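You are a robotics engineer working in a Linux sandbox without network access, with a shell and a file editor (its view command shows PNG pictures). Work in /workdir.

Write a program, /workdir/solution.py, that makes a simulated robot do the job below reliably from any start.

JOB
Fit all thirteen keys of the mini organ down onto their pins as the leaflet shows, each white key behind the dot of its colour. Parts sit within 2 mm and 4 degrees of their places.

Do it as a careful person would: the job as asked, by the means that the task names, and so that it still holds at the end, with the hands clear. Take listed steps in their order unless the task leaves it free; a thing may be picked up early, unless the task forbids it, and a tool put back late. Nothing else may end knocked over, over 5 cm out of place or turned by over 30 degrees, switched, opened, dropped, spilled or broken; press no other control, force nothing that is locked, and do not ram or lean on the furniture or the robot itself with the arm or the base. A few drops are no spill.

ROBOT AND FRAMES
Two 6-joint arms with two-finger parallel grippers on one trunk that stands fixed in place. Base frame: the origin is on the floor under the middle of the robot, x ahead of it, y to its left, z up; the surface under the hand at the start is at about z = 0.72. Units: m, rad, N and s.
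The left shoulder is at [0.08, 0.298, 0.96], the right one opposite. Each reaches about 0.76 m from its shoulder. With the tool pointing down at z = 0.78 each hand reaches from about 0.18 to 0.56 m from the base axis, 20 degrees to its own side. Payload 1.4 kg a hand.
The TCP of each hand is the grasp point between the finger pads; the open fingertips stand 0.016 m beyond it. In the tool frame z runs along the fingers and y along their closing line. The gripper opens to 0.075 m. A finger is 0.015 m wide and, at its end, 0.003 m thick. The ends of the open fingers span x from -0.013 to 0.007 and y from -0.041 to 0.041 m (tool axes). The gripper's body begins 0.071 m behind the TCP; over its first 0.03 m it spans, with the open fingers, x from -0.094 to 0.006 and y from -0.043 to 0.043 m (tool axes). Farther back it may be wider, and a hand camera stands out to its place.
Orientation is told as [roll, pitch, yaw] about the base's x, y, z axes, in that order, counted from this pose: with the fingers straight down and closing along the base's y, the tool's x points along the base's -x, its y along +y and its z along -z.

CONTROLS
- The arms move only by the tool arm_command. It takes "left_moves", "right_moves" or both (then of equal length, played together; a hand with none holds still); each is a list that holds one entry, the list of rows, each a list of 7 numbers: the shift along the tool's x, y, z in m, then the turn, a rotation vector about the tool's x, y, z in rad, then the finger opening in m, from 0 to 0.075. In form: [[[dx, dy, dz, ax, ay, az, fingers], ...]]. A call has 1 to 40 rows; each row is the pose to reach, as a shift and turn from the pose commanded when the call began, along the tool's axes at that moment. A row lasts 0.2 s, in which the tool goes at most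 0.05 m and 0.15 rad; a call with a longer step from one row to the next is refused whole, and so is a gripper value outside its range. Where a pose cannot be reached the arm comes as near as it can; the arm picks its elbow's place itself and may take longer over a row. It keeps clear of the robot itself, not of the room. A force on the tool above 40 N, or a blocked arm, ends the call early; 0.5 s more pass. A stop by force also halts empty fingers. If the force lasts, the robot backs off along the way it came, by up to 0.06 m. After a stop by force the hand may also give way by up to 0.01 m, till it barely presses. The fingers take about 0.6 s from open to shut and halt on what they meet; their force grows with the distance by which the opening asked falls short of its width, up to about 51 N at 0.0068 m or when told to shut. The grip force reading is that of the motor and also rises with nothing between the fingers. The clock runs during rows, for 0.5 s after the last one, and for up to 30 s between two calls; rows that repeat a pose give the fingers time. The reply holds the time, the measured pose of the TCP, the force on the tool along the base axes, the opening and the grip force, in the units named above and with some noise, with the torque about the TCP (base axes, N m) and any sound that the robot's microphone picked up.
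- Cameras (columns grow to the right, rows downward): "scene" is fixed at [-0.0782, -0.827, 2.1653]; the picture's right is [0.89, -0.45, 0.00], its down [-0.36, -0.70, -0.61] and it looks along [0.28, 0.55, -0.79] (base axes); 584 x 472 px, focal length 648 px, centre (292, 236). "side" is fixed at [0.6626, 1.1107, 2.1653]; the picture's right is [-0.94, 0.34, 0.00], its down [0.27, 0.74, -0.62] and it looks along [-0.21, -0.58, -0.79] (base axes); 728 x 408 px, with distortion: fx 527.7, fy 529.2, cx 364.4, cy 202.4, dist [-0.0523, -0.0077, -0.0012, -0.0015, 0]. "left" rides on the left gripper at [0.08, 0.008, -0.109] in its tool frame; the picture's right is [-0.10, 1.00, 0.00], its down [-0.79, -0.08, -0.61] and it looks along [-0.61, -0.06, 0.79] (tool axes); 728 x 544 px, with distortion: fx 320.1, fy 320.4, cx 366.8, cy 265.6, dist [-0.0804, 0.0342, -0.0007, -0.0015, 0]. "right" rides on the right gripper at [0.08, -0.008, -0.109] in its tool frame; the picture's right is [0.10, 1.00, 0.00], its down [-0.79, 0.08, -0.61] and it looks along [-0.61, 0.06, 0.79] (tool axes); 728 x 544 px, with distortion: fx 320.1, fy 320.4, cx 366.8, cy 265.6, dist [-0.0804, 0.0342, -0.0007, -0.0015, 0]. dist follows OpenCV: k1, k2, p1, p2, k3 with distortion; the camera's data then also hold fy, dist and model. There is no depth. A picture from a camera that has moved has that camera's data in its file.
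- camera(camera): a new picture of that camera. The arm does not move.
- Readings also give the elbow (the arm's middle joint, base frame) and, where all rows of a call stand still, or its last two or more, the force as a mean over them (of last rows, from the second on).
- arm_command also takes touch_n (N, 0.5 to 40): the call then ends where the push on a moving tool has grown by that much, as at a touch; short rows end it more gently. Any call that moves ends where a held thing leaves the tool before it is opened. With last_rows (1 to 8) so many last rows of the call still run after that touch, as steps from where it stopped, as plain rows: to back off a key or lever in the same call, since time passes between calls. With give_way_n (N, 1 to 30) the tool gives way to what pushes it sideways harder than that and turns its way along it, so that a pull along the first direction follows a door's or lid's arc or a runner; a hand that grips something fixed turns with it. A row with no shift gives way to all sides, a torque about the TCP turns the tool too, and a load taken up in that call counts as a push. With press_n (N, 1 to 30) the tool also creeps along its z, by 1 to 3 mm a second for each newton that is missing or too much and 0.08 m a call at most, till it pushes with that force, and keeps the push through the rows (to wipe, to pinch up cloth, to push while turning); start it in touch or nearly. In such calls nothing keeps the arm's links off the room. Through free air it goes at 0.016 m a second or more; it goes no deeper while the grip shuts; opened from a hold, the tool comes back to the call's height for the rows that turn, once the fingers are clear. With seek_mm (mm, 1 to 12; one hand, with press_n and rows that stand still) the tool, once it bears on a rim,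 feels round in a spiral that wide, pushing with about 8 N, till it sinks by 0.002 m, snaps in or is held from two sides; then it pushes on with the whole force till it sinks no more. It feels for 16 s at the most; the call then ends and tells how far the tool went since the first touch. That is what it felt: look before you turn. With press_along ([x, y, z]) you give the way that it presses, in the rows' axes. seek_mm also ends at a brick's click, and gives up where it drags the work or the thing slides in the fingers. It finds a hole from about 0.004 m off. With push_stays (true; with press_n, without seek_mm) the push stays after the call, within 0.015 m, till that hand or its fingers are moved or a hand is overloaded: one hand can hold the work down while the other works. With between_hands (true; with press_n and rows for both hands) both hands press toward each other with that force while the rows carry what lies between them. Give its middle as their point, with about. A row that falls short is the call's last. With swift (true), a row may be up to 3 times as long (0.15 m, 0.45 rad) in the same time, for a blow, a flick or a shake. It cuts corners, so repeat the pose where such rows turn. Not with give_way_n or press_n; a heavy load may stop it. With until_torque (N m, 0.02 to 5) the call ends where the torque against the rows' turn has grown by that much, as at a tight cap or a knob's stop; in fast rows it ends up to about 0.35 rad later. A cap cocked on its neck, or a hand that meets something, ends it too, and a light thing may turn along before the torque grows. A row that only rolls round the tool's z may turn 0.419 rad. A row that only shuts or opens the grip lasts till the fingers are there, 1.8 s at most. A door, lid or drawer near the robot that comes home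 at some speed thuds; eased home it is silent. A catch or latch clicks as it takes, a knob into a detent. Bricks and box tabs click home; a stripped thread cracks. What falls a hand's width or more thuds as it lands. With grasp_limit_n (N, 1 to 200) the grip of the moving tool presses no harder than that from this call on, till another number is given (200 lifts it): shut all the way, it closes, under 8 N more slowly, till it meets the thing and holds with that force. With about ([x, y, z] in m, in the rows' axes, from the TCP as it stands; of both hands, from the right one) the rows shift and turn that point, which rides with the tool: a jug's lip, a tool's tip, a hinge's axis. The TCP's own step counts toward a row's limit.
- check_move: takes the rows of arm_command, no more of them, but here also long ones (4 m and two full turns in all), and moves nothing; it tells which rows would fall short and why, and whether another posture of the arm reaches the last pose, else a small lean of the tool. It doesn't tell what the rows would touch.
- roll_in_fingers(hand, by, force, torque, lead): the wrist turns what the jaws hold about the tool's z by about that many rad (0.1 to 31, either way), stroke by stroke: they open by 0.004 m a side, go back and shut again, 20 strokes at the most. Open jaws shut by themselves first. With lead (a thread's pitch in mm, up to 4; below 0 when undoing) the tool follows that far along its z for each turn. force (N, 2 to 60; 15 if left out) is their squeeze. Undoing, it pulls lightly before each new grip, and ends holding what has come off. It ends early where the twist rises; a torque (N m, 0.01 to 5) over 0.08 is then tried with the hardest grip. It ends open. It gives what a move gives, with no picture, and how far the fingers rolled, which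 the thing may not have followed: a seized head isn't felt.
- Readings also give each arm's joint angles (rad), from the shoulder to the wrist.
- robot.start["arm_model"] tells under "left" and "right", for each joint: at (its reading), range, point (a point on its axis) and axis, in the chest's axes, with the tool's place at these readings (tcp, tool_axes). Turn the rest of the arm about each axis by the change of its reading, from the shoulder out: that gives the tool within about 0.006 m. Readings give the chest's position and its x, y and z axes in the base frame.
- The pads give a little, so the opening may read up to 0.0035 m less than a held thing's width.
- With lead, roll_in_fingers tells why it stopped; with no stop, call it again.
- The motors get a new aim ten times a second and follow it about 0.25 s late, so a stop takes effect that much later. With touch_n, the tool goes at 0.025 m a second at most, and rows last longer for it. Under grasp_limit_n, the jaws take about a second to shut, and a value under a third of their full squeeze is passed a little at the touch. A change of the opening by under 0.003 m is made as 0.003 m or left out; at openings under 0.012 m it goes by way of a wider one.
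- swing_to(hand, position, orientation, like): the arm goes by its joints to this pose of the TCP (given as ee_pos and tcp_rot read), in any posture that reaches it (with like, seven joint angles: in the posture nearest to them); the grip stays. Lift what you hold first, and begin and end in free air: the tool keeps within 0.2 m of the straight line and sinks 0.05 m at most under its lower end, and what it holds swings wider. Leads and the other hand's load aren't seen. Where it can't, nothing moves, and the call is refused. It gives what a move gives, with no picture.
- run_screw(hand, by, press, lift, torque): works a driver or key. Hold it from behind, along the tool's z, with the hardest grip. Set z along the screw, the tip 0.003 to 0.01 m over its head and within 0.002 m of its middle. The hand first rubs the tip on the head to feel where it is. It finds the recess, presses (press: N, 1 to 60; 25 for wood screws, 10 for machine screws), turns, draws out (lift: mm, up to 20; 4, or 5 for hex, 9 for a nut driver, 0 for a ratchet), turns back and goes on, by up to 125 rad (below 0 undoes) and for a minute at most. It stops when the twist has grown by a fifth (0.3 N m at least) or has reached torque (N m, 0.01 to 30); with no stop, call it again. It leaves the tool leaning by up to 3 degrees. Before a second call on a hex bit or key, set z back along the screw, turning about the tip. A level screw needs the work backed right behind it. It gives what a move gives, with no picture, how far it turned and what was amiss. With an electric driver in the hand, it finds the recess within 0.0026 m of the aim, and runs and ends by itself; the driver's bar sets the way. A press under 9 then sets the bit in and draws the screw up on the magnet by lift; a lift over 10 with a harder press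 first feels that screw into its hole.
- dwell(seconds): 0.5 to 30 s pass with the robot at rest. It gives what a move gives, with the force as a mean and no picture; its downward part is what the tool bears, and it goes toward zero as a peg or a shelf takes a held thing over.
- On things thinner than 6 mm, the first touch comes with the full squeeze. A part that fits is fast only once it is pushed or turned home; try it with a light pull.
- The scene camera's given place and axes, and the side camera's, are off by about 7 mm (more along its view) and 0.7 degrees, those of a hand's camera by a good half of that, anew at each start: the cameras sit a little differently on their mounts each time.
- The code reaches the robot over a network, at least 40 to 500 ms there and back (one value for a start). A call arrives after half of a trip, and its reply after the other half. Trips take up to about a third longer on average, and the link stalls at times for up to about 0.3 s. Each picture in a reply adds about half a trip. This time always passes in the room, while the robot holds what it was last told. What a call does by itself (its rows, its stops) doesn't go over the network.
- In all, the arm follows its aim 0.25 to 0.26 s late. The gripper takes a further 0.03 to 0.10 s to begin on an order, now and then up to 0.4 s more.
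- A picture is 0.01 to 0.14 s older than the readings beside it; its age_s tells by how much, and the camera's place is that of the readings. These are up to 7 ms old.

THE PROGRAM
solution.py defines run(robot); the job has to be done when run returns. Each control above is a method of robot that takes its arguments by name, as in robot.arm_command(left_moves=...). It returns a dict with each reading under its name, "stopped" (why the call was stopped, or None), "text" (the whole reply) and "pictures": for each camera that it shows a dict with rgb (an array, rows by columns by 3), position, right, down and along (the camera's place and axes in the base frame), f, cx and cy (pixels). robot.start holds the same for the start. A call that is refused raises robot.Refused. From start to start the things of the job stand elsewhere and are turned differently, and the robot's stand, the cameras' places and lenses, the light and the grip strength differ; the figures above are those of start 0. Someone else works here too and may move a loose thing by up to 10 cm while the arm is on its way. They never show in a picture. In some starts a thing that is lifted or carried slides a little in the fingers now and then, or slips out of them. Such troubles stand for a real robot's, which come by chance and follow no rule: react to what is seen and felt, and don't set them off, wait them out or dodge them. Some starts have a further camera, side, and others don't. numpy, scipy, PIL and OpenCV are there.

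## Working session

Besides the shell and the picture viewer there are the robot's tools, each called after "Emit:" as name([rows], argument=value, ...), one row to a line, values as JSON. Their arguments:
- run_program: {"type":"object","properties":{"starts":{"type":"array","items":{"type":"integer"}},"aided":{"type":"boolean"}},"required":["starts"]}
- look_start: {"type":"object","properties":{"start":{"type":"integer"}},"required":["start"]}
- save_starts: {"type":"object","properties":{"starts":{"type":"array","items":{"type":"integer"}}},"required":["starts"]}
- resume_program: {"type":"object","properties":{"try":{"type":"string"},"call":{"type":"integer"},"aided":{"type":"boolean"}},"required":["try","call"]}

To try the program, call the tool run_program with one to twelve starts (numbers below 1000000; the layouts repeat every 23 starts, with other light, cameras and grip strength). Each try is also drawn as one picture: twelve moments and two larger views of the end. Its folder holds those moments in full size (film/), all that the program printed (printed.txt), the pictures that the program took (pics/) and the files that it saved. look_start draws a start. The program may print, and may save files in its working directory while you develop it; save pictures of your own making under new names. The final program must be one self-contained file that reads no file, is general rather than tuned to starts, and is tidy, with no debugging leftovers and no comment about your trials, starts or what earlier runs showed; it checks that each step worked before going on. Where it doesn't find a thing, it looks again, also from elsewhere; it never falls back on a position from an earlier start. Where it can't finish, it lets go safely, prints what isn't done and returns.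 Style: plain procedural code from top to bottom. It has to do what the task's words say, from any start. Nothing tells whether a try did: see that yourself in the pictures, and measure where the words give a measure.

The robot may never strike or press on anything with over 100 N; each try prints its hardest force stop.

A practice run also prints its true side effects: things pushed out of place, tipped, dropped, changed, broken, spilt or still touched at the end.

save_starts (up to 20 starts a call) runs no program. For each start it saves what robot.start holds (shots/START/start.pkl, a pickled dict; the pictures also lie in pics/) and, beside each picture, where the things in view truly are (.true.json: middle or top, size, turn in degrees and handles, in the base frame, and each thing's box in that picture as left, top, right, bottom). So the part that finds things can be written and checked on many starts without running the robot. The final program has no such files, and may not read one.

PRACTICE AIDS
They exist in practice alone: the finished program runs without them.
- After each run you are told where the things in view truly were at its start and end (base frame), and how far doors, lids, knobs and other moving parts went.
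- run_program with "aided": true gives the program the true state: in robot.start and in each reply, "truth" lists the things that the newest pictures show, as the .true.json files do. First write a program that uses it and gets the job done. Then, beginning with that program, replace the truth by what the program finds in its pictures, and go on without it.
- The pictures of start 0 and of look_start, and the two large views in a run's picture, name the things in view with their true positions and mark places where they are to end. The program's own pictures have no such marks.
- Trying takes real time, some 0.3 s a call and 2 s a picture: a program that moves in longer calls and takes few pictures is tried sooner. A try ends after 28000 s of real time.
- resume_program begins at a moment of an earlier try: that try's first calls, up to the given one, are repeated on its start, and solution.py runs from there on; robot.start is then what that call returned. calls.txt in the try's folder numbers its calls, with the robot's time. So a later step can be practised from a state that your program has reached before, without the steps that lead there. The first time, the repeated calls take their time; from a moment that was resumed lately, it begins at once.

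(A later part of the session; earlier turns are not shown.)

Emit:
run_program(starts=[213,214,215,216,217,218,219,220,221,222,223,224])

```text
start 213: the program ran to its end; ended at 932 s after 618 calls; force stops 0; side effects: none; picture: runs/044_start213/film.png
truly, at the start (base frame, m): red-dot key middle [0.541, 0.256, 0.73], turned -95.0 degrees; orange-dot key middle [0.635, -0.281, 0.73], turned -81.0 degrees; yellow-dot key middle [0.628, 0.103, 0.73], turned -83.0 degrees; green-dot key middle [0.48, -0.326, 0.73], turned -90.0 degrees; blue-dot key middle [0.473, -0.231, 0.73], turned -89.0 degrees; purple-dot key middle [0.648, 0.195, 0.73], turned -88.0 degrees; pink-dot key middle [0.649, -0.342, 0.73], turned -97.0 degrees; black-dot key middle [0.463, 0.107, 0.73], turned -99.0 degrees; sharp key middle [0.416, 0.031, 0.736], turned -89.0 degrees; sharp key middle [0.414, -0.016, 0.736], turned -91.0 degrees; sharp key middle [0.435, -0.063, 0.736], turned -82.0 degrees; sharp key middle [0.443, -0.107, 0.736], turned -97.0 degrees; sharp key middle [0.418, -0.149, 0.736], turned -85.0 degrees; brown mailer right front ear middle [0.426, 0.572, 0.721], turned to -0.0 degrees (shut 90.0, open 0.0); album tin middle [0.448, 0.355, 0.728], turned -6.0 degrees; brown mailer right inner wall middle [0.523, 0.481, 0.721], turned to 0.0 degrees (shut 90.0, open 0.0)
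truly, at the end (base frame, m): red-dot key middle [0.606, 0.032, 0.746], turned -90.0 degrees; orange-dot key middle [0.606, 0.009, 0.746], turned -90.0 degrees; yellow-dot key middle [0.606, -0.015, 0.746], turned -90.0 degrees; green-dot key middle [0.605, -0.038, 0.746], turned -90.0 degrees; blue-dot key middle [0.605, -0.062, 0.746], turned -90.0 degrees; purple-dot key middle [0.605, -0.085, 0.746], turned -90.0 degrees; pink-dot key middle [0.606, -0.109, 0.746], turned -90.0 degrees; black-dot key middle [0.605, -0.132, 0.746], turned -90.0 degrees; sharp key middle [0.631, 0.023, 0.752], turned -90.0 degrees; sharp key middle [0.631, -0.006, 0.752], turned -90.0 degrees; sharp key middle [0.631, -0.047, 0.752], turned -90.0 degrees; sharp key middle [0.631, -0.073, 0.752], turned -90.0 degrees; sharp key middle [0.631, -0.1, 0.752], turned -90.0 degrees; album tin middle [0.448, 0.355, 0.728], turned -6.0 degrees; brown mailer right front ear middle [0.426, 0.572, 0.721], turned to -0.0 degrees (shut 90.0, open 0.0); brown mailer right inner wall middle [0.523, 0.481, 0.721], turned to 0.0 degrees (shut 90.0, open 0.0)
truly, parts that move: brown mailer right front ear turns from 90 (shut) to 0 (open) degrees: -0 at the start, -0 to -0 on the way, -0 at the end; brown mailer right inner wall turns from 90 (shut) to 0 (open) degrees: 0 at the start, 0 to 0 on the way, 0 at the end
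Going back a step: the orange-dot key is not where it was.
All thirteen keys are down on their pins.

start 214: the program ran to its end; ended at 856 s after 483 calls; force stops 0; side effects: none; picture: runs/044_start214/film.png
truly, at the start (base frame, m): red-dot key middle [0.493, 0.433, 0.73], turned -92.0 degrees; orange-dot key middle [0.559, -0.063, 0.73], turned -90.0 degrees; yellow-dot key middle [0.521, 0.258, 0.73], turned -93.0 degrees; green-dot key middle [0.384, -0.131, 0.73], turned -116.0 degrees; blue-dot key middle [0.383, -0.048, 0.73], turned -81.0 degrees; purple-dot key middle [0.537, 0.346, 0.73], turned -101.0 degrees; pink-dot key middle [0.557, -0.149, 0.73], turned -103.0 degrees; black-dot key middle [0.334, 0.297, 0.73], turned -94.0 degrees; sharp key middle [0.382, 0.25, 0.736], turned -85.0 degrees; sharp key middle [0.353, 0.194, 0.736], turned -108.0 degrees; sharp key middle [0.321, 0.113, 0.736], turned -78.0 degrees; sharp key middle [0.334, 0.042, 0.736], turned -75.0 degrees; sharp key middle [0.354, -0.003, 0.736], turned -92.0 degrees; key frame middle [0.522, 0.1, 0.736], turned -90.0 degrees; album tin middle [0.348, 0.505, 0.728], turned -6.0 degrees; badge box middle [0.463, 0.505, 0.728], turned 7.0 degrees
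truly, at the end (base frame, m): red-dot key middle [0.506, 0.182, 0.746], turned -90.0 degrees; orange-dot key middle [0.506, 0.159, 0.746], turned -90.0 degrees; yellow-dot key middle [0.506, 0.135, 0.746], turned -90.0 degrees; green-dot key middle [0.505, 0.112, 0.746], turned -90.0 degrees; blue-dot key middle [0.506, 0.088, 0.746], turned -90.0 degrees; purple-dot key middle [0.505, 0.065, 0.746], turned -90.0 degrees; pink-dot key middle [0.506, 0.041, 0.746], turned -90.0 degrees; black-dot key middle [0.506, 0.018, 0.746], turned -90.0 degrees; sharp key middle [0.531, 0.173, 0.752], turned -89.0 degrees; sharp key middle [0.53, 0.144, 0.752], turned -90.0 degrees; sharp key middle [0.53, 0.103, 0.752], turned -90.0 degrees; sharp key middle [0.53, 0.076, 0.752], turned -90.0 degrees; sharp key middle [0.531, 0.05, 0.752], turned -90.0 degrees; album tin middle [0.348, 0.505, 0.728], turned -6.0 degrees; badge box middle [0.463, 0.505, 0.728], turned 7.0 degrees; brown mailer right inner wall middle [0.423, 0.631, 0.721], turned to 0.0 degrees (shut 90.0, open 0.0)
truly, parts that move: brown mailer right inner wall turns from 90 (shut) to 0 (open) degrees: 0 at the start, 0 to 0 on the way, 0 at the end
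Going back a step: stopped in row 4 (left hand): the held thing left the tool; the commanded pose is now the measured one.
All thirteen keys are down on their pins.

start 215: the program ran to its end; ended at 695 s after 485 calls; force stops 0; side effects: none; picture: runs/044_start215/film.png
truly, at the start (base frame, m): red-dot key middle [0.302, 0.312, 0.73], turned -104.0 degrees; orange-dot key middle [0.481, -0.107, 0.73], turned -81.0 degrees; yellow-dot key middle [0.504, 0.251, 0.73], turned -89.0 degrees; green-dot key middle [0.253, -0.209, 0.73], turned -92.0 degrees; blue-dot key middle [0.297, -0.123, 0.73], turned -92.0 degrees; purple-dot key middle [0.483, 0.31, 0.73], turned -99.0 degrees; pink-dot key middle [0.443, -0.183, 0.73], turned -84.0 degrees; black-dot key middle [0.246, 0.21, 0.73], turned -83.0 degrees; sharp key middle [0.235, 0.154, 0.736], turned -95.0 degrees; sharp key middle [0.243, 0.088, 0.736], turned -92.0 degrees; sharp key middle [0.21, 0.046, 0.736], turned -82.0 degrees; sharp key middle [0.228, 0.0, 0.736], turned -96.0 degrees; sharp key middle [0.211, -0.062, 0.736], turned -87.0 degrees; key frame middle [0.422, 0.05, 0.736], turned -90.0 degrees; badge box middle [0.363, 0.455, 0.728], turned 7.0 degrees; leaflet middle [0.689, -0.001, 0.853], turned -92.0 degrees
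truly, at the end (base frame, m): red-dot key middle [0.405, 0.132, 0.746], turned -90.0 degrees; orange-dot key middle [0.405, 0.109, 0.746], turned -90.0 degrees; yellow-dot key middle [0.405, 0.085, 0.746], turned -90.0 degrees; green-dot key middle [0.405, 0.062, 0.746], turned -90.0 degrees; blue-dot key middle [0.405, 0.038, 0.746], turned -90.0 degrees; purple-dot key middle [0.406, 0.015, 0.746], turned -90.0 degrees; pink-dot key middle [0.405, -0.009, 0.746], turned -90.0 degrees; black-dot key middle [0.405, -0.032, 0.746], turned -90.0 degrees; sharp key middle [0.431, 0.123, 0.752], turned -90.0 degrees; sharp key middle [0.43, 0.094, 0.752], turned -90.0 degrees; sharp key middle [0.431, 0.053, 0.752], turned -90.0 degrees; sharp key middle [0.431, 0.026, 0.752], turned -90.0 degrees; sharp key middle [0.431, 0.001, 0.752], turned -90.0 degrees; album tin middle [0.248, 0.455, 0.728], turned -6.0 degrees; badge box middle [0.363, 0.455, 0.728], turned 7.0 degrees; brown mailer right inner wall middle [0.323, 0.581, 0.721], turned to 0.0 degrees (shut 90.0, open 0.0)
truly, parts that move: brown mailer right inner wall turns from 90 (shut) to 0 (open) degrees: 0 at the start, 0 to 0 on the way, 0 at the end
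All thirteen keys are down on their pins.

start 216: the program ran to its end; ended at 759 s after 543 calls; force stops 0; side effects: none; picture: runs/044_start216/film.png
truly, at the start (base frame, m): red-dot key middle [0.267, 0.269, 0.73], turned -98.0 degrees; orange-dot key middle [0.466, -0.157, 0.73], turned -86.0 degrees; yellow-dot key middle [0.424, 0.198, 0.73], turned -92.0 degrees; green-dot key middle [0.264, -0.212, 0.73], turned 105.0 degrees; blue-dot key middle [0.297, -0.146, 0.73], turned -88.0 degrees; purple-dot key middle [0.446, 0.287, 0.73], turned -89.0 degrees; pink-dot key middle [0.45, -0.237, 0.73], turned -87.0 degrees; black-dot key middle [0.233, 0.191, 0.73], turned -90.0 degrees; sharp key middle [0.253, 0.113, 0.736], turned 69.0 degrees; sharp key middle [0.24, 0.038, 0.736], turned -89.0 degrees; sharp key middle [0.225, -0.017, 0.736], turned -87.0 degrees; sharp key middle [0.254, -0.058, 0.736], turned -93.0 degrees; sharp key middle [0.242, -0.091, 0.736], turned -93.0 degrees; key frame middle [0.422, 0.0, 0.736], turned -90.0 degrees; badge box middle [0.363, 0.405, 0.728], turned 7.0 degrees; album tin middle [0.248, 0.405, 0.728], turned -6.0 degrees
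truly, at the end (base frame, m): red-dot key middle [0.405, 0.082, 0.746], turned -90.0 degrees; orange-dot key middle [0.406, 0.059, 0.746], turned -90.0 degrees; yellow-dot key middle [0.405, 0.035, 0.746], turned -90.0 degrees; green-dot key middle [0.406, 0.012, 0.746], turned -90.0 degrees; blue-dot key middle [0.405, -0.012, 0.746], turned -90.0 degrees; purple-dot key middle [0.405, -0.035, 0.746], turned -90.0 degrees; pink-dot key middle [0.405, -0.059, 0.746], turned -90.0 degrees; black-dot key middle [0.405, -0.082, 0.746], turned -90.0 degrees; sharp key middle [0.431, 0.073, 0.752], turned -90.0 degrees; sharp key middle [0.431, 0.044, 0.752], turned -90.0 degrees; sharp key middle [0.431, 0.003, 0.752], turned -90.0 degrees; sharp key middle [0.43, -0.024, 0.752], turned -90.0 degrees; sharp key middle [0.431, -0.049, 0.752], turned -90.0 degrees; album tin middle [0.248, 0.405, 0.728], turned -6.0 degrees; badge box middle [0.363, 0.405, 0.728], turned 7.0 degrees; brown mailer right inner wall middle [0.323, 0.531, 0.721], turned to 0.0 degrees (shut 90.0, open 0.0)
truly, parts that move: brown mailer right inner wall turns from 90 (shut) to 0 (open) degrees: 0 at the start, 0 to 0 on the way, 0 at the end
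All thirteen keys are down on their pins.

start 217: the program ran to its end; ended at 782 s after 531 calls; force stops 0; side effects: none; picture: runs/044_start217/film.png
truly, at the start (base frame, m): red-dot key middle [0.387, 0.323, 0.73], turned -60.0 degrees; orange-dot key middle [0.637, -0.148, 0.73], turned -95.0 degrees; yellow-dot key middle [0.623, 0.255, 0.73], turned -72.0 degrees; green-dot key middle [0.41, -0.213, 0.73], turned -79.0 degrees; blue-dot key middle [0.429, -0.13, 0.73], turned -87.0 degrees; purple-dot key middle [0.585, 0.36, 0.73], turned -60.0 degrees; pink-dot key middle [0.594, -0.225, 0.73], turned 74.0 degrees; black-dot key middle [0.403, 0.229, 0.73], turned -83.0 degrees; sharp key middle [0.402, 0.17, 0.736], turned -67.0 degrees; sharp key middle [0.389, 0.094, 0.736], turned -88.0 degrees; sharp key middle [0.388, 0.034, 0.736], turned -86.0 degrees; sharp key middle [0.41, -0.003, 0.736], turned -89.0 degrees; sharp key middle [0.399, -0.064, 0.736], turned -121.0 degrees; key frame middle [0.572, 0.05, 0.736], turned -90.0 degrees; album tin middle [0.398, 0.455, 0.728], turned -6.0 degrees
truly, at the end (base frame, m): red-dot key middle [0.555, 0.132, 0.746], turned -90.0 degrees; orange-dot key middle [0.555, 0.109, 0.746], turned -90.0 degrees; yellow-dot key middle [0.555, 0.085, 0.746], turned -90.0 degrees; green-dot key middle [0.556, 0.062, 0.746], turned -90.0 degrees; blue-dot key middle [0.556, 0.038, 0.746], turned -90.0 degrees; purple-dot key middle [0.556, 0.015, 0.746], turned -90.0 degrees; pink-dot key middle [0.556, -0.009, 0.746], turned -90.0 degrees; black-dot key middle [0.556, -0.032, 0.746], turned -90.0 degrees; sharp key middle [0.581, 0.123, 0.752], turned -90.0 degrees; sharp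 key middle [0.581, 0.094, 0.752], turned -90.0 degrees; sharp key middle [0.581, 0.053, 0.752], turned -90.0 degrees; sharp key middle [0.581, 0.026, 0.752], turned -90.0 degrees; sharp key middle [0.581, 0.0, 0.752], turned -90.0 degrees; album tin middle [0.398, 0.455, 0.728], turned -6.0 degrees; badge box middle [0.513, 0.455, 0.728], turned 7.0 degrees; brown mailer right inner wall middle [0.473, 0.581, 0.721], turned to 0.0 degrees (shut 90.0, open 0.0)
truly, parts that move: brown mailer right inner wall turns from 90 (shut) to 0 (open) degrees: 0 at the start, 0 to 0 on the way, 0 at the end
All thirteen keys are down on their pins.

start 218: the program ran to its end; ended at 776 s after 534 calls; force stops 0; side effects: none; picture: runs/044_start218/film.png
truly, at the start (base frame, m): red-dot key middle [0.426, 0.371, 0.73], turned -89.0 degrees; orange-dot key middle [0.542, -0.121, 0.73], turned -85.0 degrees; yellow-dot key middle [0.567, 0.24, 0.73], turned -100.0 degrees; green-dot key middle [0.361, -0.205, 0.73], turned -86.0 degrees; blue-dot key middle [0.351, -0.13, 0.73], turned -101.0 degrees; purple-dot key middle [0.558, 0.31, 0.73], turned -98.0 degrees; pink-dot key middle [0.529, -0.188, 0.73], turned -85.0 degrees; black-dot key middle [0.389, 0.208, 0.73], turned 87.0 degrees; sharp key middle [0.324, 0.142, 0.736], turned 81.0 degrees; sharp key middle [0.318, 0.083, 0.736], turned -88.0 degrees; sharp key middle [0.312, 0.049, 0.736], turned -89.0 degrees; sharp key middle [0.324, -0.011, 0.736], turned -77.0 degrees; sharp key middle [0.353, -0.061, 0.736], turned -75.0 degrees; key frame middle [0.522, 0.05, 0.736], turned -90.0 degrees; album tin middle [0.348, 0.455, 0.728], turned -6.0 degrees; badge box middle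 [0.463, 0.455, 0.728], turned 7.0 degrees
truly, at the end (base frame, m): red-dot key middle [0.506, 0.132, 0.746], turned -90.0 degrees; orange-dot key middle [0.505, 0.109, 0.746], turned -90.0 degrees; yellow-dot key middle [0.505, 0.085, 0.746], turned -90.0 degrees; green-dot key middle [0.506, 0.062, 0.746], turned -90.0 degrees; blue-dot key middle [0.506, 0.038, 0.746], turned -90.0 degrees; purple-dot key middle [0.506, 0.015, 0.746], turned -90.0 degrees; pink-dot key middle [0.505, -0.009, 0.746], turned -90.0 degrees; black-dot key middle [0.506, -0.032, 0.746], turned -90.0 degrees; sharp key middle [0.531, 0.123, 0.752], turned -90.0 degrees; sharp key middle [0.53, 0.094, 0.752], turned -90.0 degrees; sharp key middle [0.53, 0.052, 0.752], turned -90.0 degrees; sharp key middle [0.531, 0.026, 0.752], turned -91.0 degrees; sharp key middle [0.531, 0.0, 0.752], turned -90.0 degrees; album tin middle [0.348, 0.455, 0.728], turned -6.0 degrees; badge box middle [0.463, 0.455, 0.728], turned 7.0 degrees; brown mailer right inner wall middle [0.423, 0.581, 0.721], turned to 0.0 degrees (shut 90.0, open 0.0)
truly, parts that move: brown mailer right inner wall turns from 90 (shut) to 0 (open) degrees: 0 at the start, 0 to 0 on the way, 0 at the end
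Going back a step: the pink-dot key is not where it was.
All thirteen keys are down on their pins.

start 219: the program ran to its end; ended at 794 s after 552 calls; force stops 0; side effects: none; picture: runs/044_start219/film.png
truly, at the start (base frame, m): red-dot key middle [0.364, 0.434, 0.73], turned 94.0 degrees; orange-dot key middle [0.56, -0.08, 0.73], turned -77.0 degrees; yellow-dot key middle [0.535, 0.277, 0.73], turned -79.0 degrees; green-dot key middle [0.293, -0.13, 0.73], turned -107.0 degrees; blue-dot key middle [0.285, -0.059, 0.73], turned -87.0 degrees; purple-dot key middle [0.479, 0.346, 0.73], turned -82.0 degrees; pink-dot key middle [0.45, -0.159, 0.73], turned -113.0 degrees; black-dot key middle [0.323, 0.28, 0.73], turned -92.0 degrees; sharp key middle [0.279, 0.241, 0.736], turned 88.0 degrees; sharp key middle [0.267, 0.156, 0.736], turned -120.0 degrees; sharp key middle [0.304, 0.099, 0.736], turned -81.0 degrees; sharp key middle [0.273, 0.064, 0.736], turned -90.0 degrees; sharp key middle [0.264, 0.008, 0.736], turned -101.0 degrees; badge box middle [0.413, 0.505, 0.728], turned 7.0 degrees; album tin middle [0.298, 0.505, 0.728], turned -6.0 degrees; key frame middle [0.472, 0.1, 0.736], turned -90.0 degrees
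truly, at the end (base frame, m): red-dot key middle [0.455, 0.182, 0.746], turned -90.0 degrees; orange-dot key middle [0.455, 0.159, 0.746], turned -90.0 degrees; yellow-dot key middle [0.455, 0.135, 0.746], turned -90.0 degrees; green-dot key middle [0.455, 0.112, 0.746], turned -90.0 degrees; blue-dot key middle [0.455, 0.088, 0.746], turned -90.0 degrees; purple-dot key middle [0.455, 0.065, 0.746], turned -90.0 degrees; pink-dot key middle [0.455, 0.041, 0.746], turned -90.0 degrees; black-dot key middle [0.456, 0.018, 0.746], turned -90.0 degrees; sharp key middle [0.48, 0.173, 0.752], turned -90.0 degrees; sharp key middle [0.481, 0.144, 0.752], turned -90.0 degrees; sharp key middle [0.48, 0.103, 0.752], turned -90.0 degrees; sharp key middle [0.481, 0.076, 0.752], turned -90.0 degrees; sharp key middle [0.481, 0.05, 0.752], turned -91.0 degrees; album tin middle [0.298, 0.505, 0.728], turned -6.0 degrees; badge box middle [0.413, 0.505, 0.728], turned 7.0 degrees; brown mailer right inner wall middle [0.373, 0.631, 0.721], turned to 0.0 degrees (shut 90.0, open 0.0)
truly, parts that move: brown mailer right inner wall turns from 90 (shut) to 0 (open) degrees: 0 at the start, 0 to 0 on the way, 0 at the end
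All thirteen keys are down on their pins.

start 220: the program ran to its end; ended at 775 s after 588 calls; force stops 0; side effects: none; picture: runs/044_start220/film.png
truly, at the start (base frame, m): red-dot key middle [0.418, 0.205, 0.73], turned -102.0 degrees; orange-dot key middle [0.541, -0.201, 0.73], turned -91.0 degrees; yellow-dot key middle [0.568, 0.105, 0.73], turned -92.0 degrees; green-dot key middle [0.389, -0.296, 0.73], turned -91.0 degrees; blue-dot key middle [0.355, -0.228, 0.73], turned -91.0 degrees; purple-dot key middle [0.573, 0.197, 0.73], turned -76.0 degrees; pink-dot key middle [0.553, -0.312, 0.73], turned 55.0 degrees; black-dot key middle [0.379, 0.129, 0.73], turned -101.0 degrees; sharp key middle [0.352, 0.06, 0.736], turned -76.0 degrees; sharp key middle [0.316, 0.011, 0.736], turned -78.0 degrees; sharp key middle [0.314, -0.035, 0.736], turned -103.0 degrees; sharp key middle [0.319, -0.091, 0.736], turned -98.0 degrees; sharp key middle [0.307, -0.165, 0.736], turned 130.0 degrees; key frame middle [0.522, -0.05, 0.736], turned -90.0 degrees; album tin middle [0.348, 0.355, 0.728], turned -6.0 degrees; badge box middle [0.463, 0.355, 0.728], turned 7.0 degrees
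truly, at the end (base frame, m): red-dot key middle [0.505, 0.032, 0.746], turned -90.0 degrees; orange-dot key middle [0.505, 0.008, 0.746], turned -90.0 degrees; yellow-dot key middle [0.505, -0.015, 0.746], turned -90.0 degrees; green-dot key middle [0.505, -0.038, 0.746], turned -90.0 degrees; blue-dot key middle [0.505, -0.061, 0.746], turned -90.0 degrees; purple-dot key middle [0.506, -0.085, 0.746], turned -90.0 degrees; pink-dot key middle [0.506, -0.109, 0.746], turned -90.0 degrees; black-dot key middle [0.506, -0.132, 0.746], turned -90.0 degrees; sharp key middle [0.531, 0.023, 0.752], turned -90.0 degrees; sharp key middle [0.531, -0.005, 0.752], turned -90.0 degrees; sharp key middle [0.531, -0.047, 0.752], turned -90.0 degrees; sharp key middle [0.531, -0.073, 0.752], turned -90.0 degrees; sharp key middle [0.53, -0.1, 0.752], turned -90.0 degrees; album tin middle [0.348, 0.355, 0.728], turned -6.0 degrees; badge box middle [0.463, 0.355, 0.728], turned 7.0 degrees; brown mailer right inner wall middle [0.423, 0.481, 0.721], turned to 0.0 degrees (shut 90.0, open 0.0)
truly, parts that move: brown mailer right inner wall turns from 90 (shut) to 0 (open) degrees: 0 at the start, 0 to 0 on the way, 0 at the end
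All thirteen keys are down on their pins.

start 221: the program ran to its end; ended at 711 s after 513 calls; force stops 0; side effects: none; picture: runs/044_start221/film.png
truly, at the start (base frame, m): red-dot key middle [0.334, 0.275, 0.73], turned -110.0 degrees; orange-dot key middle [0.522, -0.166, 0.73], turned -95.0 degrees; yellow-dot key middle [0.476, 0.172, 0.73], turned -88.0 degrees; green-dot key middle [0.303, -0.287, 0.73], turned -81.0 degrees; blue-dot key middle [0.311, -0.182, 0.73], turned -99.0 degrees; purple-dot key middle [0.499, 0.234, 0.73], turned -97.0 degrees; pink-dot key middle [0.623, -0.258, 0.73], turned -101.0 degrees; black-dot key middle [0.288, 0.193, 0.73], turned -96.0 degrees; sharp key middle [0.286, 0.106, 0.736], turned -93.0 degrees; sharp key middle [0.283, 0.034, 0.736], turned -87.0 degrees; sharp key middle [0.307, -0.004, 0.736], turned -91.0 degrees; sharp key middle [0.268, -0.053, 0.736], turned -95.0 degrees; sharp key middle [0.311, -0.11, 0.736], turned -82.0 degrees; key frame middle [0.472, 0.0, 0.736], turned -90.0 degrees; album tin middle [0.298, 0.405, 0.728], turned -6.0 degrees; badge box middle [0.413, 0.405, 0.728], turned 7.0 degrees
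truly, at the end (base frame, m): red-dot key middle [0.456, 0.082, 0.746], turned -90.0 degrees; orange-dot key middle [0.455, 0.059, 0.746], turned -90.0 degrees; yellow-dot key middle [0.455, 0.035, 0.746], turned -90.0 degrees; green-dot key middle [0.455, 0.012, 0.746], turned -90.0 degrees; blue-dot key middle [0.455, -0.012, 0.746], turned -90.0 degrees; purple-dot key middle [0.455, -0.036, 0.746], turned -90.0 degrees; pink-dot key middle [0.455, -0.059, 0.746], turned -90.0 degrees; black-dot key middle [0.456, -0.082, 0.746], turned -90.0 degrees; sharp key middle [0.481, 0.073, 0.752], turned -90.0 degrees; sharp key middle [0.481, 0.044, 0.752], turned -90.0 degrees; sharp key middle [0.481, 0.003, 0.752], turned -91.0 degrees; sharp key middle [0.481, -0.024, 0.752], turned -90.0 degrees; sharp key middle [0.48, -0.05, 0.752], turned -90.0 degrees; album tin middle [0.298, 0.405, 0.728], turned -6.0 degrees; badge box middle [0.413, 0.405, 0.728], turned 7.0 degrees; brown mailer right inner wall middle [0.373, 0.531, 0.721], turned to 0.0 degrees (shut 90.0, open 0.0)
truly, parts that move: brown mailer right inner wall turns from 90 (shut) to 0 (open) degrees: 0 at the start, 0 to 0 on the way, 0 at the end
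All thirteen keys are down on their pins.

start 222: the program ran to its end; ended at 757 s after 527 calls; force stops 0; side effects: none; picture: runs/044_start222/film.png
truly, at the start (base frame, m): red-dot key middle [0.334, 0.284, 0.73], turned -70.0 degrees; orange-dot key middle [0.514, -0.164, 0.73], turned -97.0 degrees; yellow-dot key middle [0.522, 0.172, 0.73], turned -117.0 degrees; green-dot key middle [0.316, -0.272, 0.73], turned -73.0 degrees; blue-dot key middle [0.339, -0.149, 0.73], turned -80.0 degrees; purple-dot key middle [0.496, 0.269, 0.73], turned -80.0 degrees; pink-dot key middle [0.478, -0.266, 0.73], turned 120.0 degrees; black-dot key middle [0.309, 0.153, 0.73], turned -89.0 degrees; sharp key middle [0.29, 0.094, 0.736], turned -93.0 degrees; sharp key middle [0.304, 0.051, 0.736], turned -95.0 degrees; sharp key middle [0.277, 0.003, 0.736], turned -92.0 degrees; sharp key middle [0.276, -0.043, 0.736], turned -79.0 degrees; sharp key middle [0.275, -0.092, 0.736], turned -107.0 degrees; key frame middle [0.472, 0.0, 0.736], turned -90.0 degrees
truly, at the end (base frame, m): red-dot key middle [0.455, 0.082, 0.746], turned -90.0 degrees; orange-dot key middle [0.455, 0.059, 0.746], turned -90.0 degrees; yellow-dot key middle [0.456, 0.035, 0.746], turned -90.0 degrees; green-dot key middle [0.455, 0.012, 0.746], turned -90.0 degrees; blue-dot key middle [0.456, -0.012, 0.746], turned -90.0 degrees; purple-dot key middle [0.456, -0.035, 0.746], turned -90.0 degrees; pink-dot key middle [0.456, -0.058, 0.746], turned -90.0 degrees; black-dot key middle [0.455, -0.082, 0.746], turned -90.0 degrees; sharp key middle [0.48, 0.073, 0.752], turned -90.0 degrees; sharp key middle [0.481, 0.044, 0.752], turned -90.0 degrees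; sharp key middle [0.481, 0.003, 0.752], turned -90.0 degrees; sharp key middle [0.481, -0.023, 0.752], turned -90.0 degrees; sharp key middle [0.481, -0.05, 0.752], turned -90.0 degrees; album tin middle [0.298, 0.405, 0.728], turned -6.0 degrees; badge box middle [0.413, 0.405, 0.728], turned 7.0 degrees; brown mailer right inner wall middle [0.373, 0.531, 0.721], turned to 0.0 degrees (shut 90.0, open 0.0)
truly, parts that move: brown mailer right inner wall turns from 90 (shut) to 0 (open) degrees: 0 at the start, 0 to 0 on the way, 0 at the end
All thirteen keys are down on their pins.

start 223: the program ran to its end; ended at 723 s after 550 calls; force stops 0; side effects: none; picture: runs/044_start223/film.png
truly, at the start (base frame, m): red-dot key middle [0.437, 0.387, 0.73], turned -101.0 degrees; orange-dot key middle [0.602, -0.082, 0.73], turned -104.0 degrees; yellow-dot key middle [0.536, 0.32, 0.73], turned -93.0 degrees; green-dot key middle [0.399, -0.183, 0.73], turned -80.0 degrees; blue-dot key middle [0.44, -0.093, 0.73], turned -81.0 degrees; purple-dot key middle [0.688, 0.332, 0.73], turned -94.0 degrees; pink-dot key middle [0.562, -0.167, 0.73], turned -79.0 degrees; black-dot key middle [0.383, 0.271, 0.73], turned -91.0 degrees; sharp key middle [0.388, 0.189, 0.736], turned -95.0 degrees; sharp key middle [0.366, 0.134, 0.736], turned -87.0 degrees; sharp key middle [0.384, 0.1, 0.736], turned -91.0 degrees; sharp key middle [0.383, 0.059, 0.736], turned -73.0 degrees; sharp key middle [0.394, -0.014, 0.736], turned 59.0 degrees; key frame middle [0.572, 0.1, 0.736], turned -90.0 degrees; album tin middle [0.398, 0.505, 0.728], turned -6.0 degrees; badge box middle [0.513, 0.505, 0.728], turned 7.0 degrees
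truly, at the end (base frame, m): red-dot key middle [0.556, 0.182, 0.746], turned -90.0 degrees; orange-dot key middle [0.555, 0.159, 0.746], turned -90.0 degrees; yellow-dot key middle [0.556, 0.135, 0.746], turned -90.0 degrees; green-dot key middle [0.555, 0.112, 0.746], turned -90.0 degrees; blue-dot key middle [0.555, 0.088, 0.746], turned -90.0 degrees; purple-dot key middle [0.555, 0.065, 0.746], turned -90.0 degrees; pink-dot key middle [0.556, 0.041, 0.746], turned -90.0 degrees; black-dot key middle [0.556, 0.018, 0.746], turned -90.0 degrees; sharp key middle [0.581, 0.173, 0.752], turned -90.0 degrees; sharp key middle [0.581, 0.145, 0.752], turned -90.0 degrees; sharp key middle [0.581, 0.103, 0.752], turned -90.0 degrees; sharp key middle [0.581, 0.076, 0.752], turned -90.0 degrees; sharp key middle [0.581, 0.05, 0.752], turned -90.0 degrees; album tin middle [0.398, 0.505, 0.728], turned -6.0 degrees; badge box middle [0.513, 0.505, 0.728], turned 7.0 degrees; brown mailer right inner wall middle [0.473, 0.631, 0.721], turned to 0.0 degrees (shut 90.0, open 0.0)
truly, parts that move: brown mailer right inner wall turns from 90 (shut) to 0 (open) degrees: 0 at the start, 0 to 0 on the way, 0 at the end
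All thirteen keys are down on their pins.

start 224: the program ran to its end; ended at 735 s after 488 calls; force stops 0; side effects: none; picture: runs/044_start224/film.png
truly, at the start (base frame, m): red-dot key middle [0.376, 0.342, 0.73], turned -57.0 degrees; orange-dot key middle [0.527, -0.138, 0.73], turned -106.0 degrees; yellow-dot key middle [0.561, 0.221, 0.73], turned -100.0 degrees; green-dot key middle [0.346, -0.23, 0.73], turned -89.0 degrees; blue-dot key middle [0.355, -0.126, 0.73], turned -78.0 degrees; purple-dot key middle [0.539, 0.303, 0.73], turned -103.0 degrees; pink-dot key middle [0.516, -0.222, 0.73], turned -74.0 degrees; black-dot key middle [0.381, 0.197, 0.73], turned -91.0 degrees; sharp key middle [0.363, 0.144, 0.736], turned 110.0 degrees; sharp key middle [0.317, 0.095, 0.736], turned -95.0 degrees; sharp key middle [0.347, 0.058, 0.736], turned -92.0 degrees; sharp key middle [0.347, 0.012, 0.736], turned -85.0 degrees; sharp key middle [0.329, -0.051, 0.736], turned -92.0 degrees; key frame middle [0.522, 0.05, 0.736], turned -90.0 degrees; album tin middle [0.348, 0.455, 0.728], turned -6.0 degrees; badge box middle [0.463, 0.455, 0.728], turned 7.0 degrees
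truly, at the end (base frame, m): red-dot key middle [0.505, 0.132, 0.746], turned -90.0 degrees; orange-dot key middle [0.506, 0.109, 0.746], turned -90.0 degrees; yellow-dot key middle [0.506, 0.085, 0.746], turned -90.0 degrees; green-dot key middle [0.506, 0.062, 0.746], turned -90.0 degrees; blue-dot key middle [0.506, 0.038, 0.746], turned -90.0 degrees; purple-dot key middle [0.506, 0.015, 0.746], turned -90.0 degrees; pink-dot key middle [0.506, -0.009, 0.746], turned -90.0 degrees; black-dot key middle [0.506, -0.032, 0.746], turned -90.0 degrees; sharp key middle [0.531, 0.123, 0.752], turned -90.0 degrees; sharp key middle [0.531, 0.094, 0.752], turned -90.0 degrees; sharp key middle [0.531, 0.052, 0.752], turned -90.0 degrees; sharp key middle [0.531, 0.026, 0.752], turned -90.0 degrees; sharp key middle [0.531, 0.0, 0.752], turned -90.0 degrees; album tin middle [0.348, 0.455, 0.728], turned -6.0 degrees; badge box middle [0.463, 0.455, 0.728], turned 7.0 degrees; brown mailer right inner wall middle [0.423, 0.581, 0.721], turned to 0.0 degrees (shut 90.0, open 0.0)
truly, parts that move: brown mailer right inner wall turns from 90 (shut) to 0 (open) degrees: 0 at the start, 0 to 0 on the way, 0 at the end
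All thirteen keys are down on their pins.
```

```bash
cd /workdir; ls runs/043_start202/pics | head -30; ls *.png | head -40
```

```text
000_left.json
000_left.png
000_right.json
000_right.png
000_scene.json
000_scene.png
000_side.json
000_side.png
005_left.json
005_left.png
007_left.json
007_left.png
010_left.json
010_left.png
012_left.json
012_left.png
015_left.json
015_left.png
017_left.json
017_left.png
020_left.json
020_left.png
022_left.json
022_left.png
025_left.json
025_left.png
027_left.json
027_left.png
030_left.json
030_left.pngls: cannot access '*.png': No such file or directory
```

```bash
cd /workdir && ls runs/044_start214/pics/*.png | tail -3; mkdir -p c8 && python3 - <<'E'
import cv2,glob,numpy as np
fs=sorted(glob.glob('runs/044_start214/pics/*.png'))
a=cv2.imread(fs[-1])
ims=[cv2.imread(f) for f in fs[4:24]]
sheet=np.vstack([np.hstack([cv2.resize(i,(291,218)) for i in ims[r*5:r*5+5]]) for r in range(4)])
cv2.imwrite('c8/sheet.png',sheet)
cv2.imwrite('c8/last.png',a)
print([f.split('/')[-1] for f in fs[4:24]])
E
for s in runs/043_start* runs/044_start*; do echo "$s: $(grep -c 'not where it was' $s/printed.txt) moved, $(grep -c 'left the tool\|slipped' $s/printed.txt) slips, $(wc -l < $s/printed.txt) lines"; done | head -30
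```

```text
runs/044_start214/pics/523_left.png
runs/044_start214/pics/525_left.png
runs/044_start214/pics/531_left.png
['005_left.png', '007_left.png', '010_left.png', '012_left.png', '015_left.png', '018_left.png', '020_left.png', '023_left.png', '025_left.png', '028_left.png', '031_left.png', '037_right.png', '040_right.png', '043_right.png', '046_right.png', '048_right.png', '051_right.png', '053_right.png', '056_right.png', '058_right.png']
runs/043_start201: 1 moved, 0 slips, 2 lines
runs/043_start202: 0 moved, 1 slips, 2 lines
runs/043_start203: 1 moved, 0 slips, 2 lines
runs/043_start204: 0 moved, 0 slips, 1 lines
runs/043_start205: 1 moved, 0 slips, 2 lines
runs/043_start206: 1 moved, 0 slips, 2 lines
runs/043_start207: 0 moved, 0 slips, 1 lines
runs/043_start208: 1 moved, 0 slips, 2 lines
runs/043_start209: 1 moved, 0 slips, 2 lines
runs/043_start210: 1 moved, 0 slips, 2 lines
runs/043_start211: 1 moved, 0 slips, 2 lines
runs/043_start212: 1 moved, 0 slips, 2 lines
runs/044_start213: 1 moved, 0 slips, 2 lines
runs/044_start214: 0 moved, 1 slips, 2 lines
runs/044_start215: 0 moved, 0 slips, 1 lines
runs/044_start216: 0 moved, 0 slips, 1 lines
runs/044_start217: 0 moved, 0 slips, 1 lines
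runs/044_start218: 1 moved, 0 slips, 2 lines
runs/044_start219: 0 moved, 0 slips, 1 lines
runs/044_start220: 0 moved, 0 slips, 1 lines
runs/044_start221: 0 moved, 0 slips, 1 lines
runs/044_start222: 0 moved, 0 slips, 1 lines
runs/044_start223: 0 moved, 0 slips, 1 lines
runs/044_start224: 0 moved, 0 slips, 1 lines
```

View /workdir/c8/sheet.png

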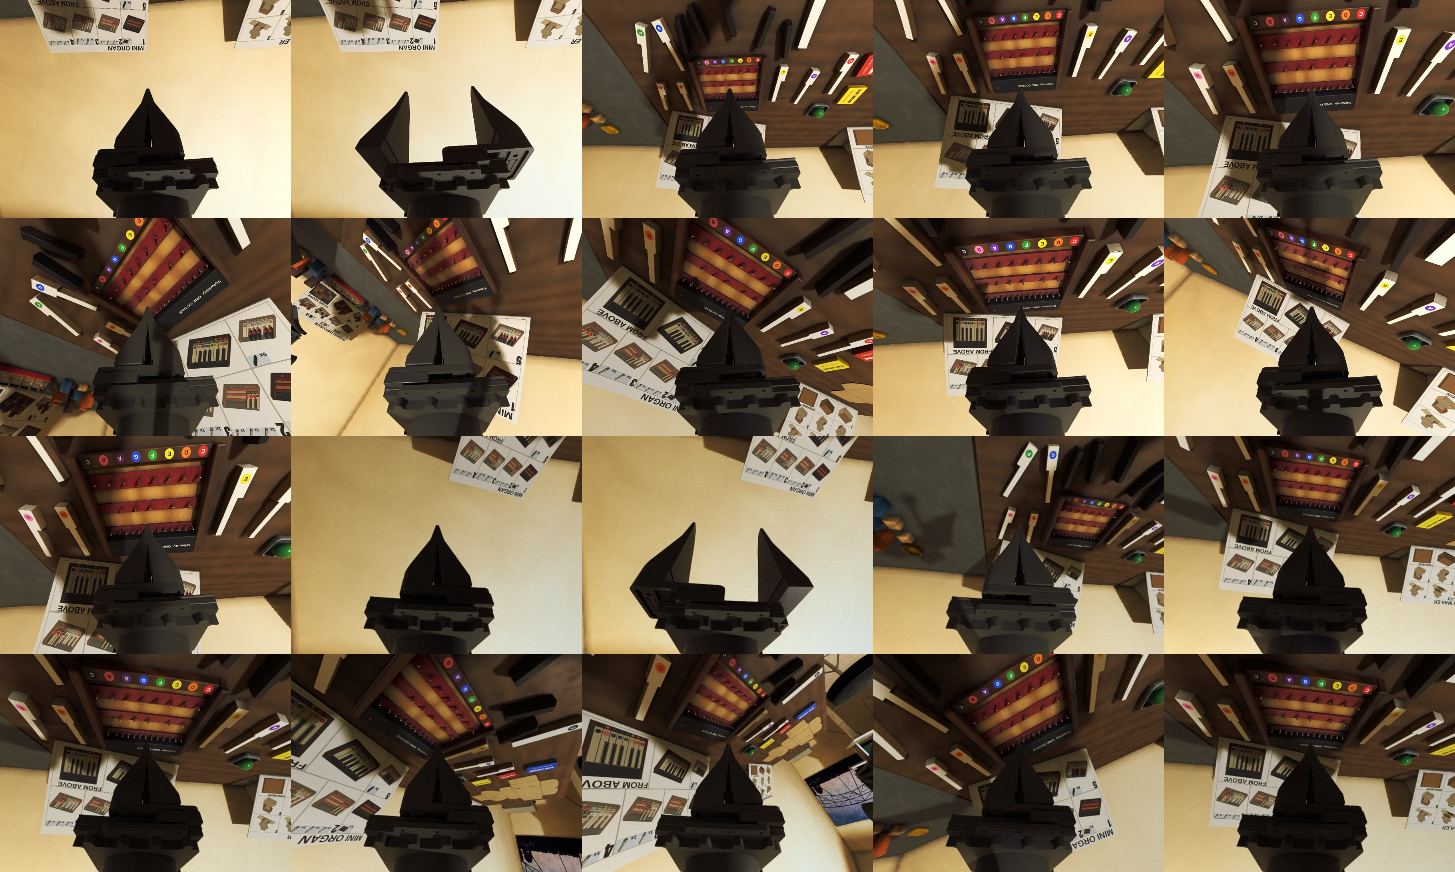

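View /workdir/c8/last.png

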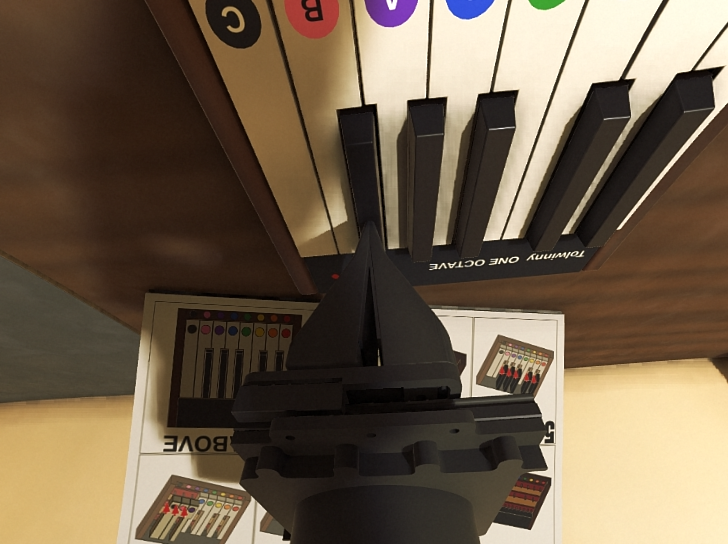

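```bash
cd /workdir && grep -n "left the tool" runs/043_start202/calls.txt runs/044_start214/calls.txt | cut -c1-200 | head; head -5 runs/044_start214/calls.txt | cut -c1-200; python3 - <<'E'
import cv2,glob,numpy as np
a=cv2.imread('runs/043_start202/film/00_0s.png'); print(a.shape)
for f in ['runs/044_start215/pics/000_scene.png','start0/pics/000_scene.png']:
    print(cv2.imread(f).shape)
a=cv2.imread('runs/044_start214/pics/018_left.png')
b=cv2.imread('runs/044_start214/pics/053_right.png')
cv2.imwrite('c8/leaf.png',np.hstack([cv2.resize(cv2.rotate(a[250:,380:],cv2.ROTATE_180),None,fx=2,fy=2),cv2.resize(cv2.rotate(b[200:494,:348],cv2.ROTATE_180),None,fx=2,fy=2)]))
E
```

```text
1 1.7 s arm_command
2 4.8 s arm_command
3 6.4 s arm_command
4 6.8 s camera
5 9.1 s arm_command
(400, 640, 3)
(472, 584, 3)
(472, 584, 3)
```

View /workdir/c8/leaf.png

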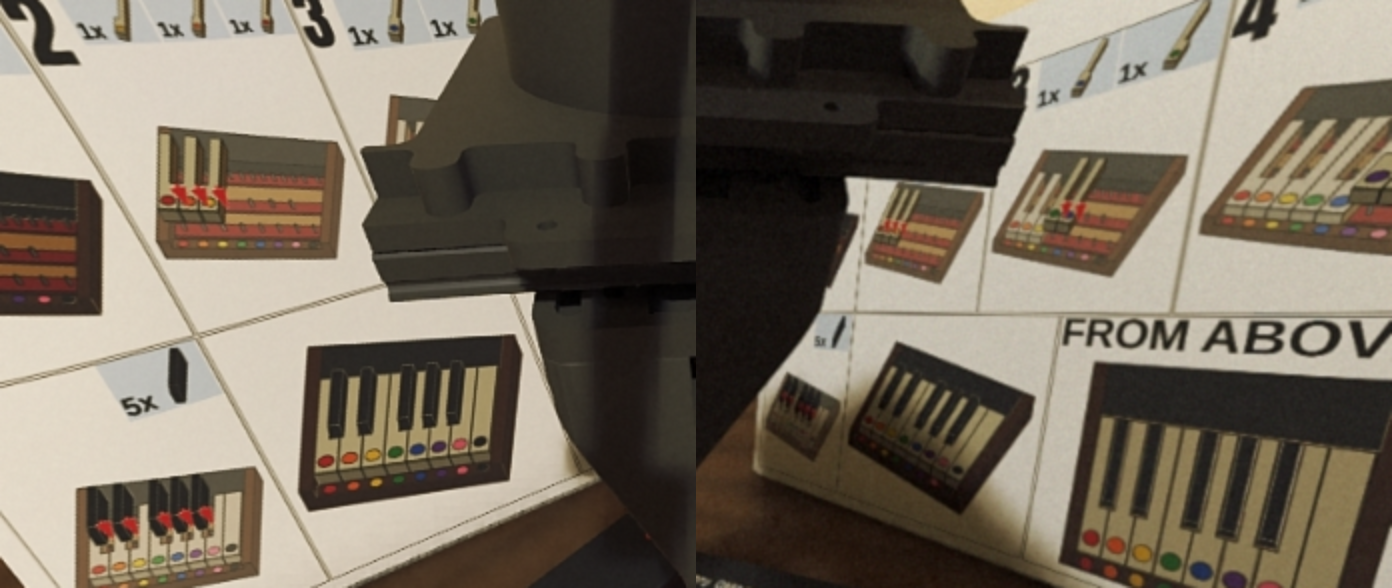

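```bash
cd /workdir && md5sum solution.py runs/043_start201/solution.py runs/044_start224/solution.py; grep -n -i "pickle\|np\.load\|imread\|imwrite\|import os\|\btrial\|\['truth'\]" solution.py | head
```

```text
ebdfc29c52e72e26b7d127a4a3d4f9d2  solution.py
ebdfc29c52e72e26b7d127a4a3d4f9d2  runs/043_start201/solution.py
ebdfc29c52e72e26b7d127a4a3d4f9d2  runs/044_start224/solution.py
```

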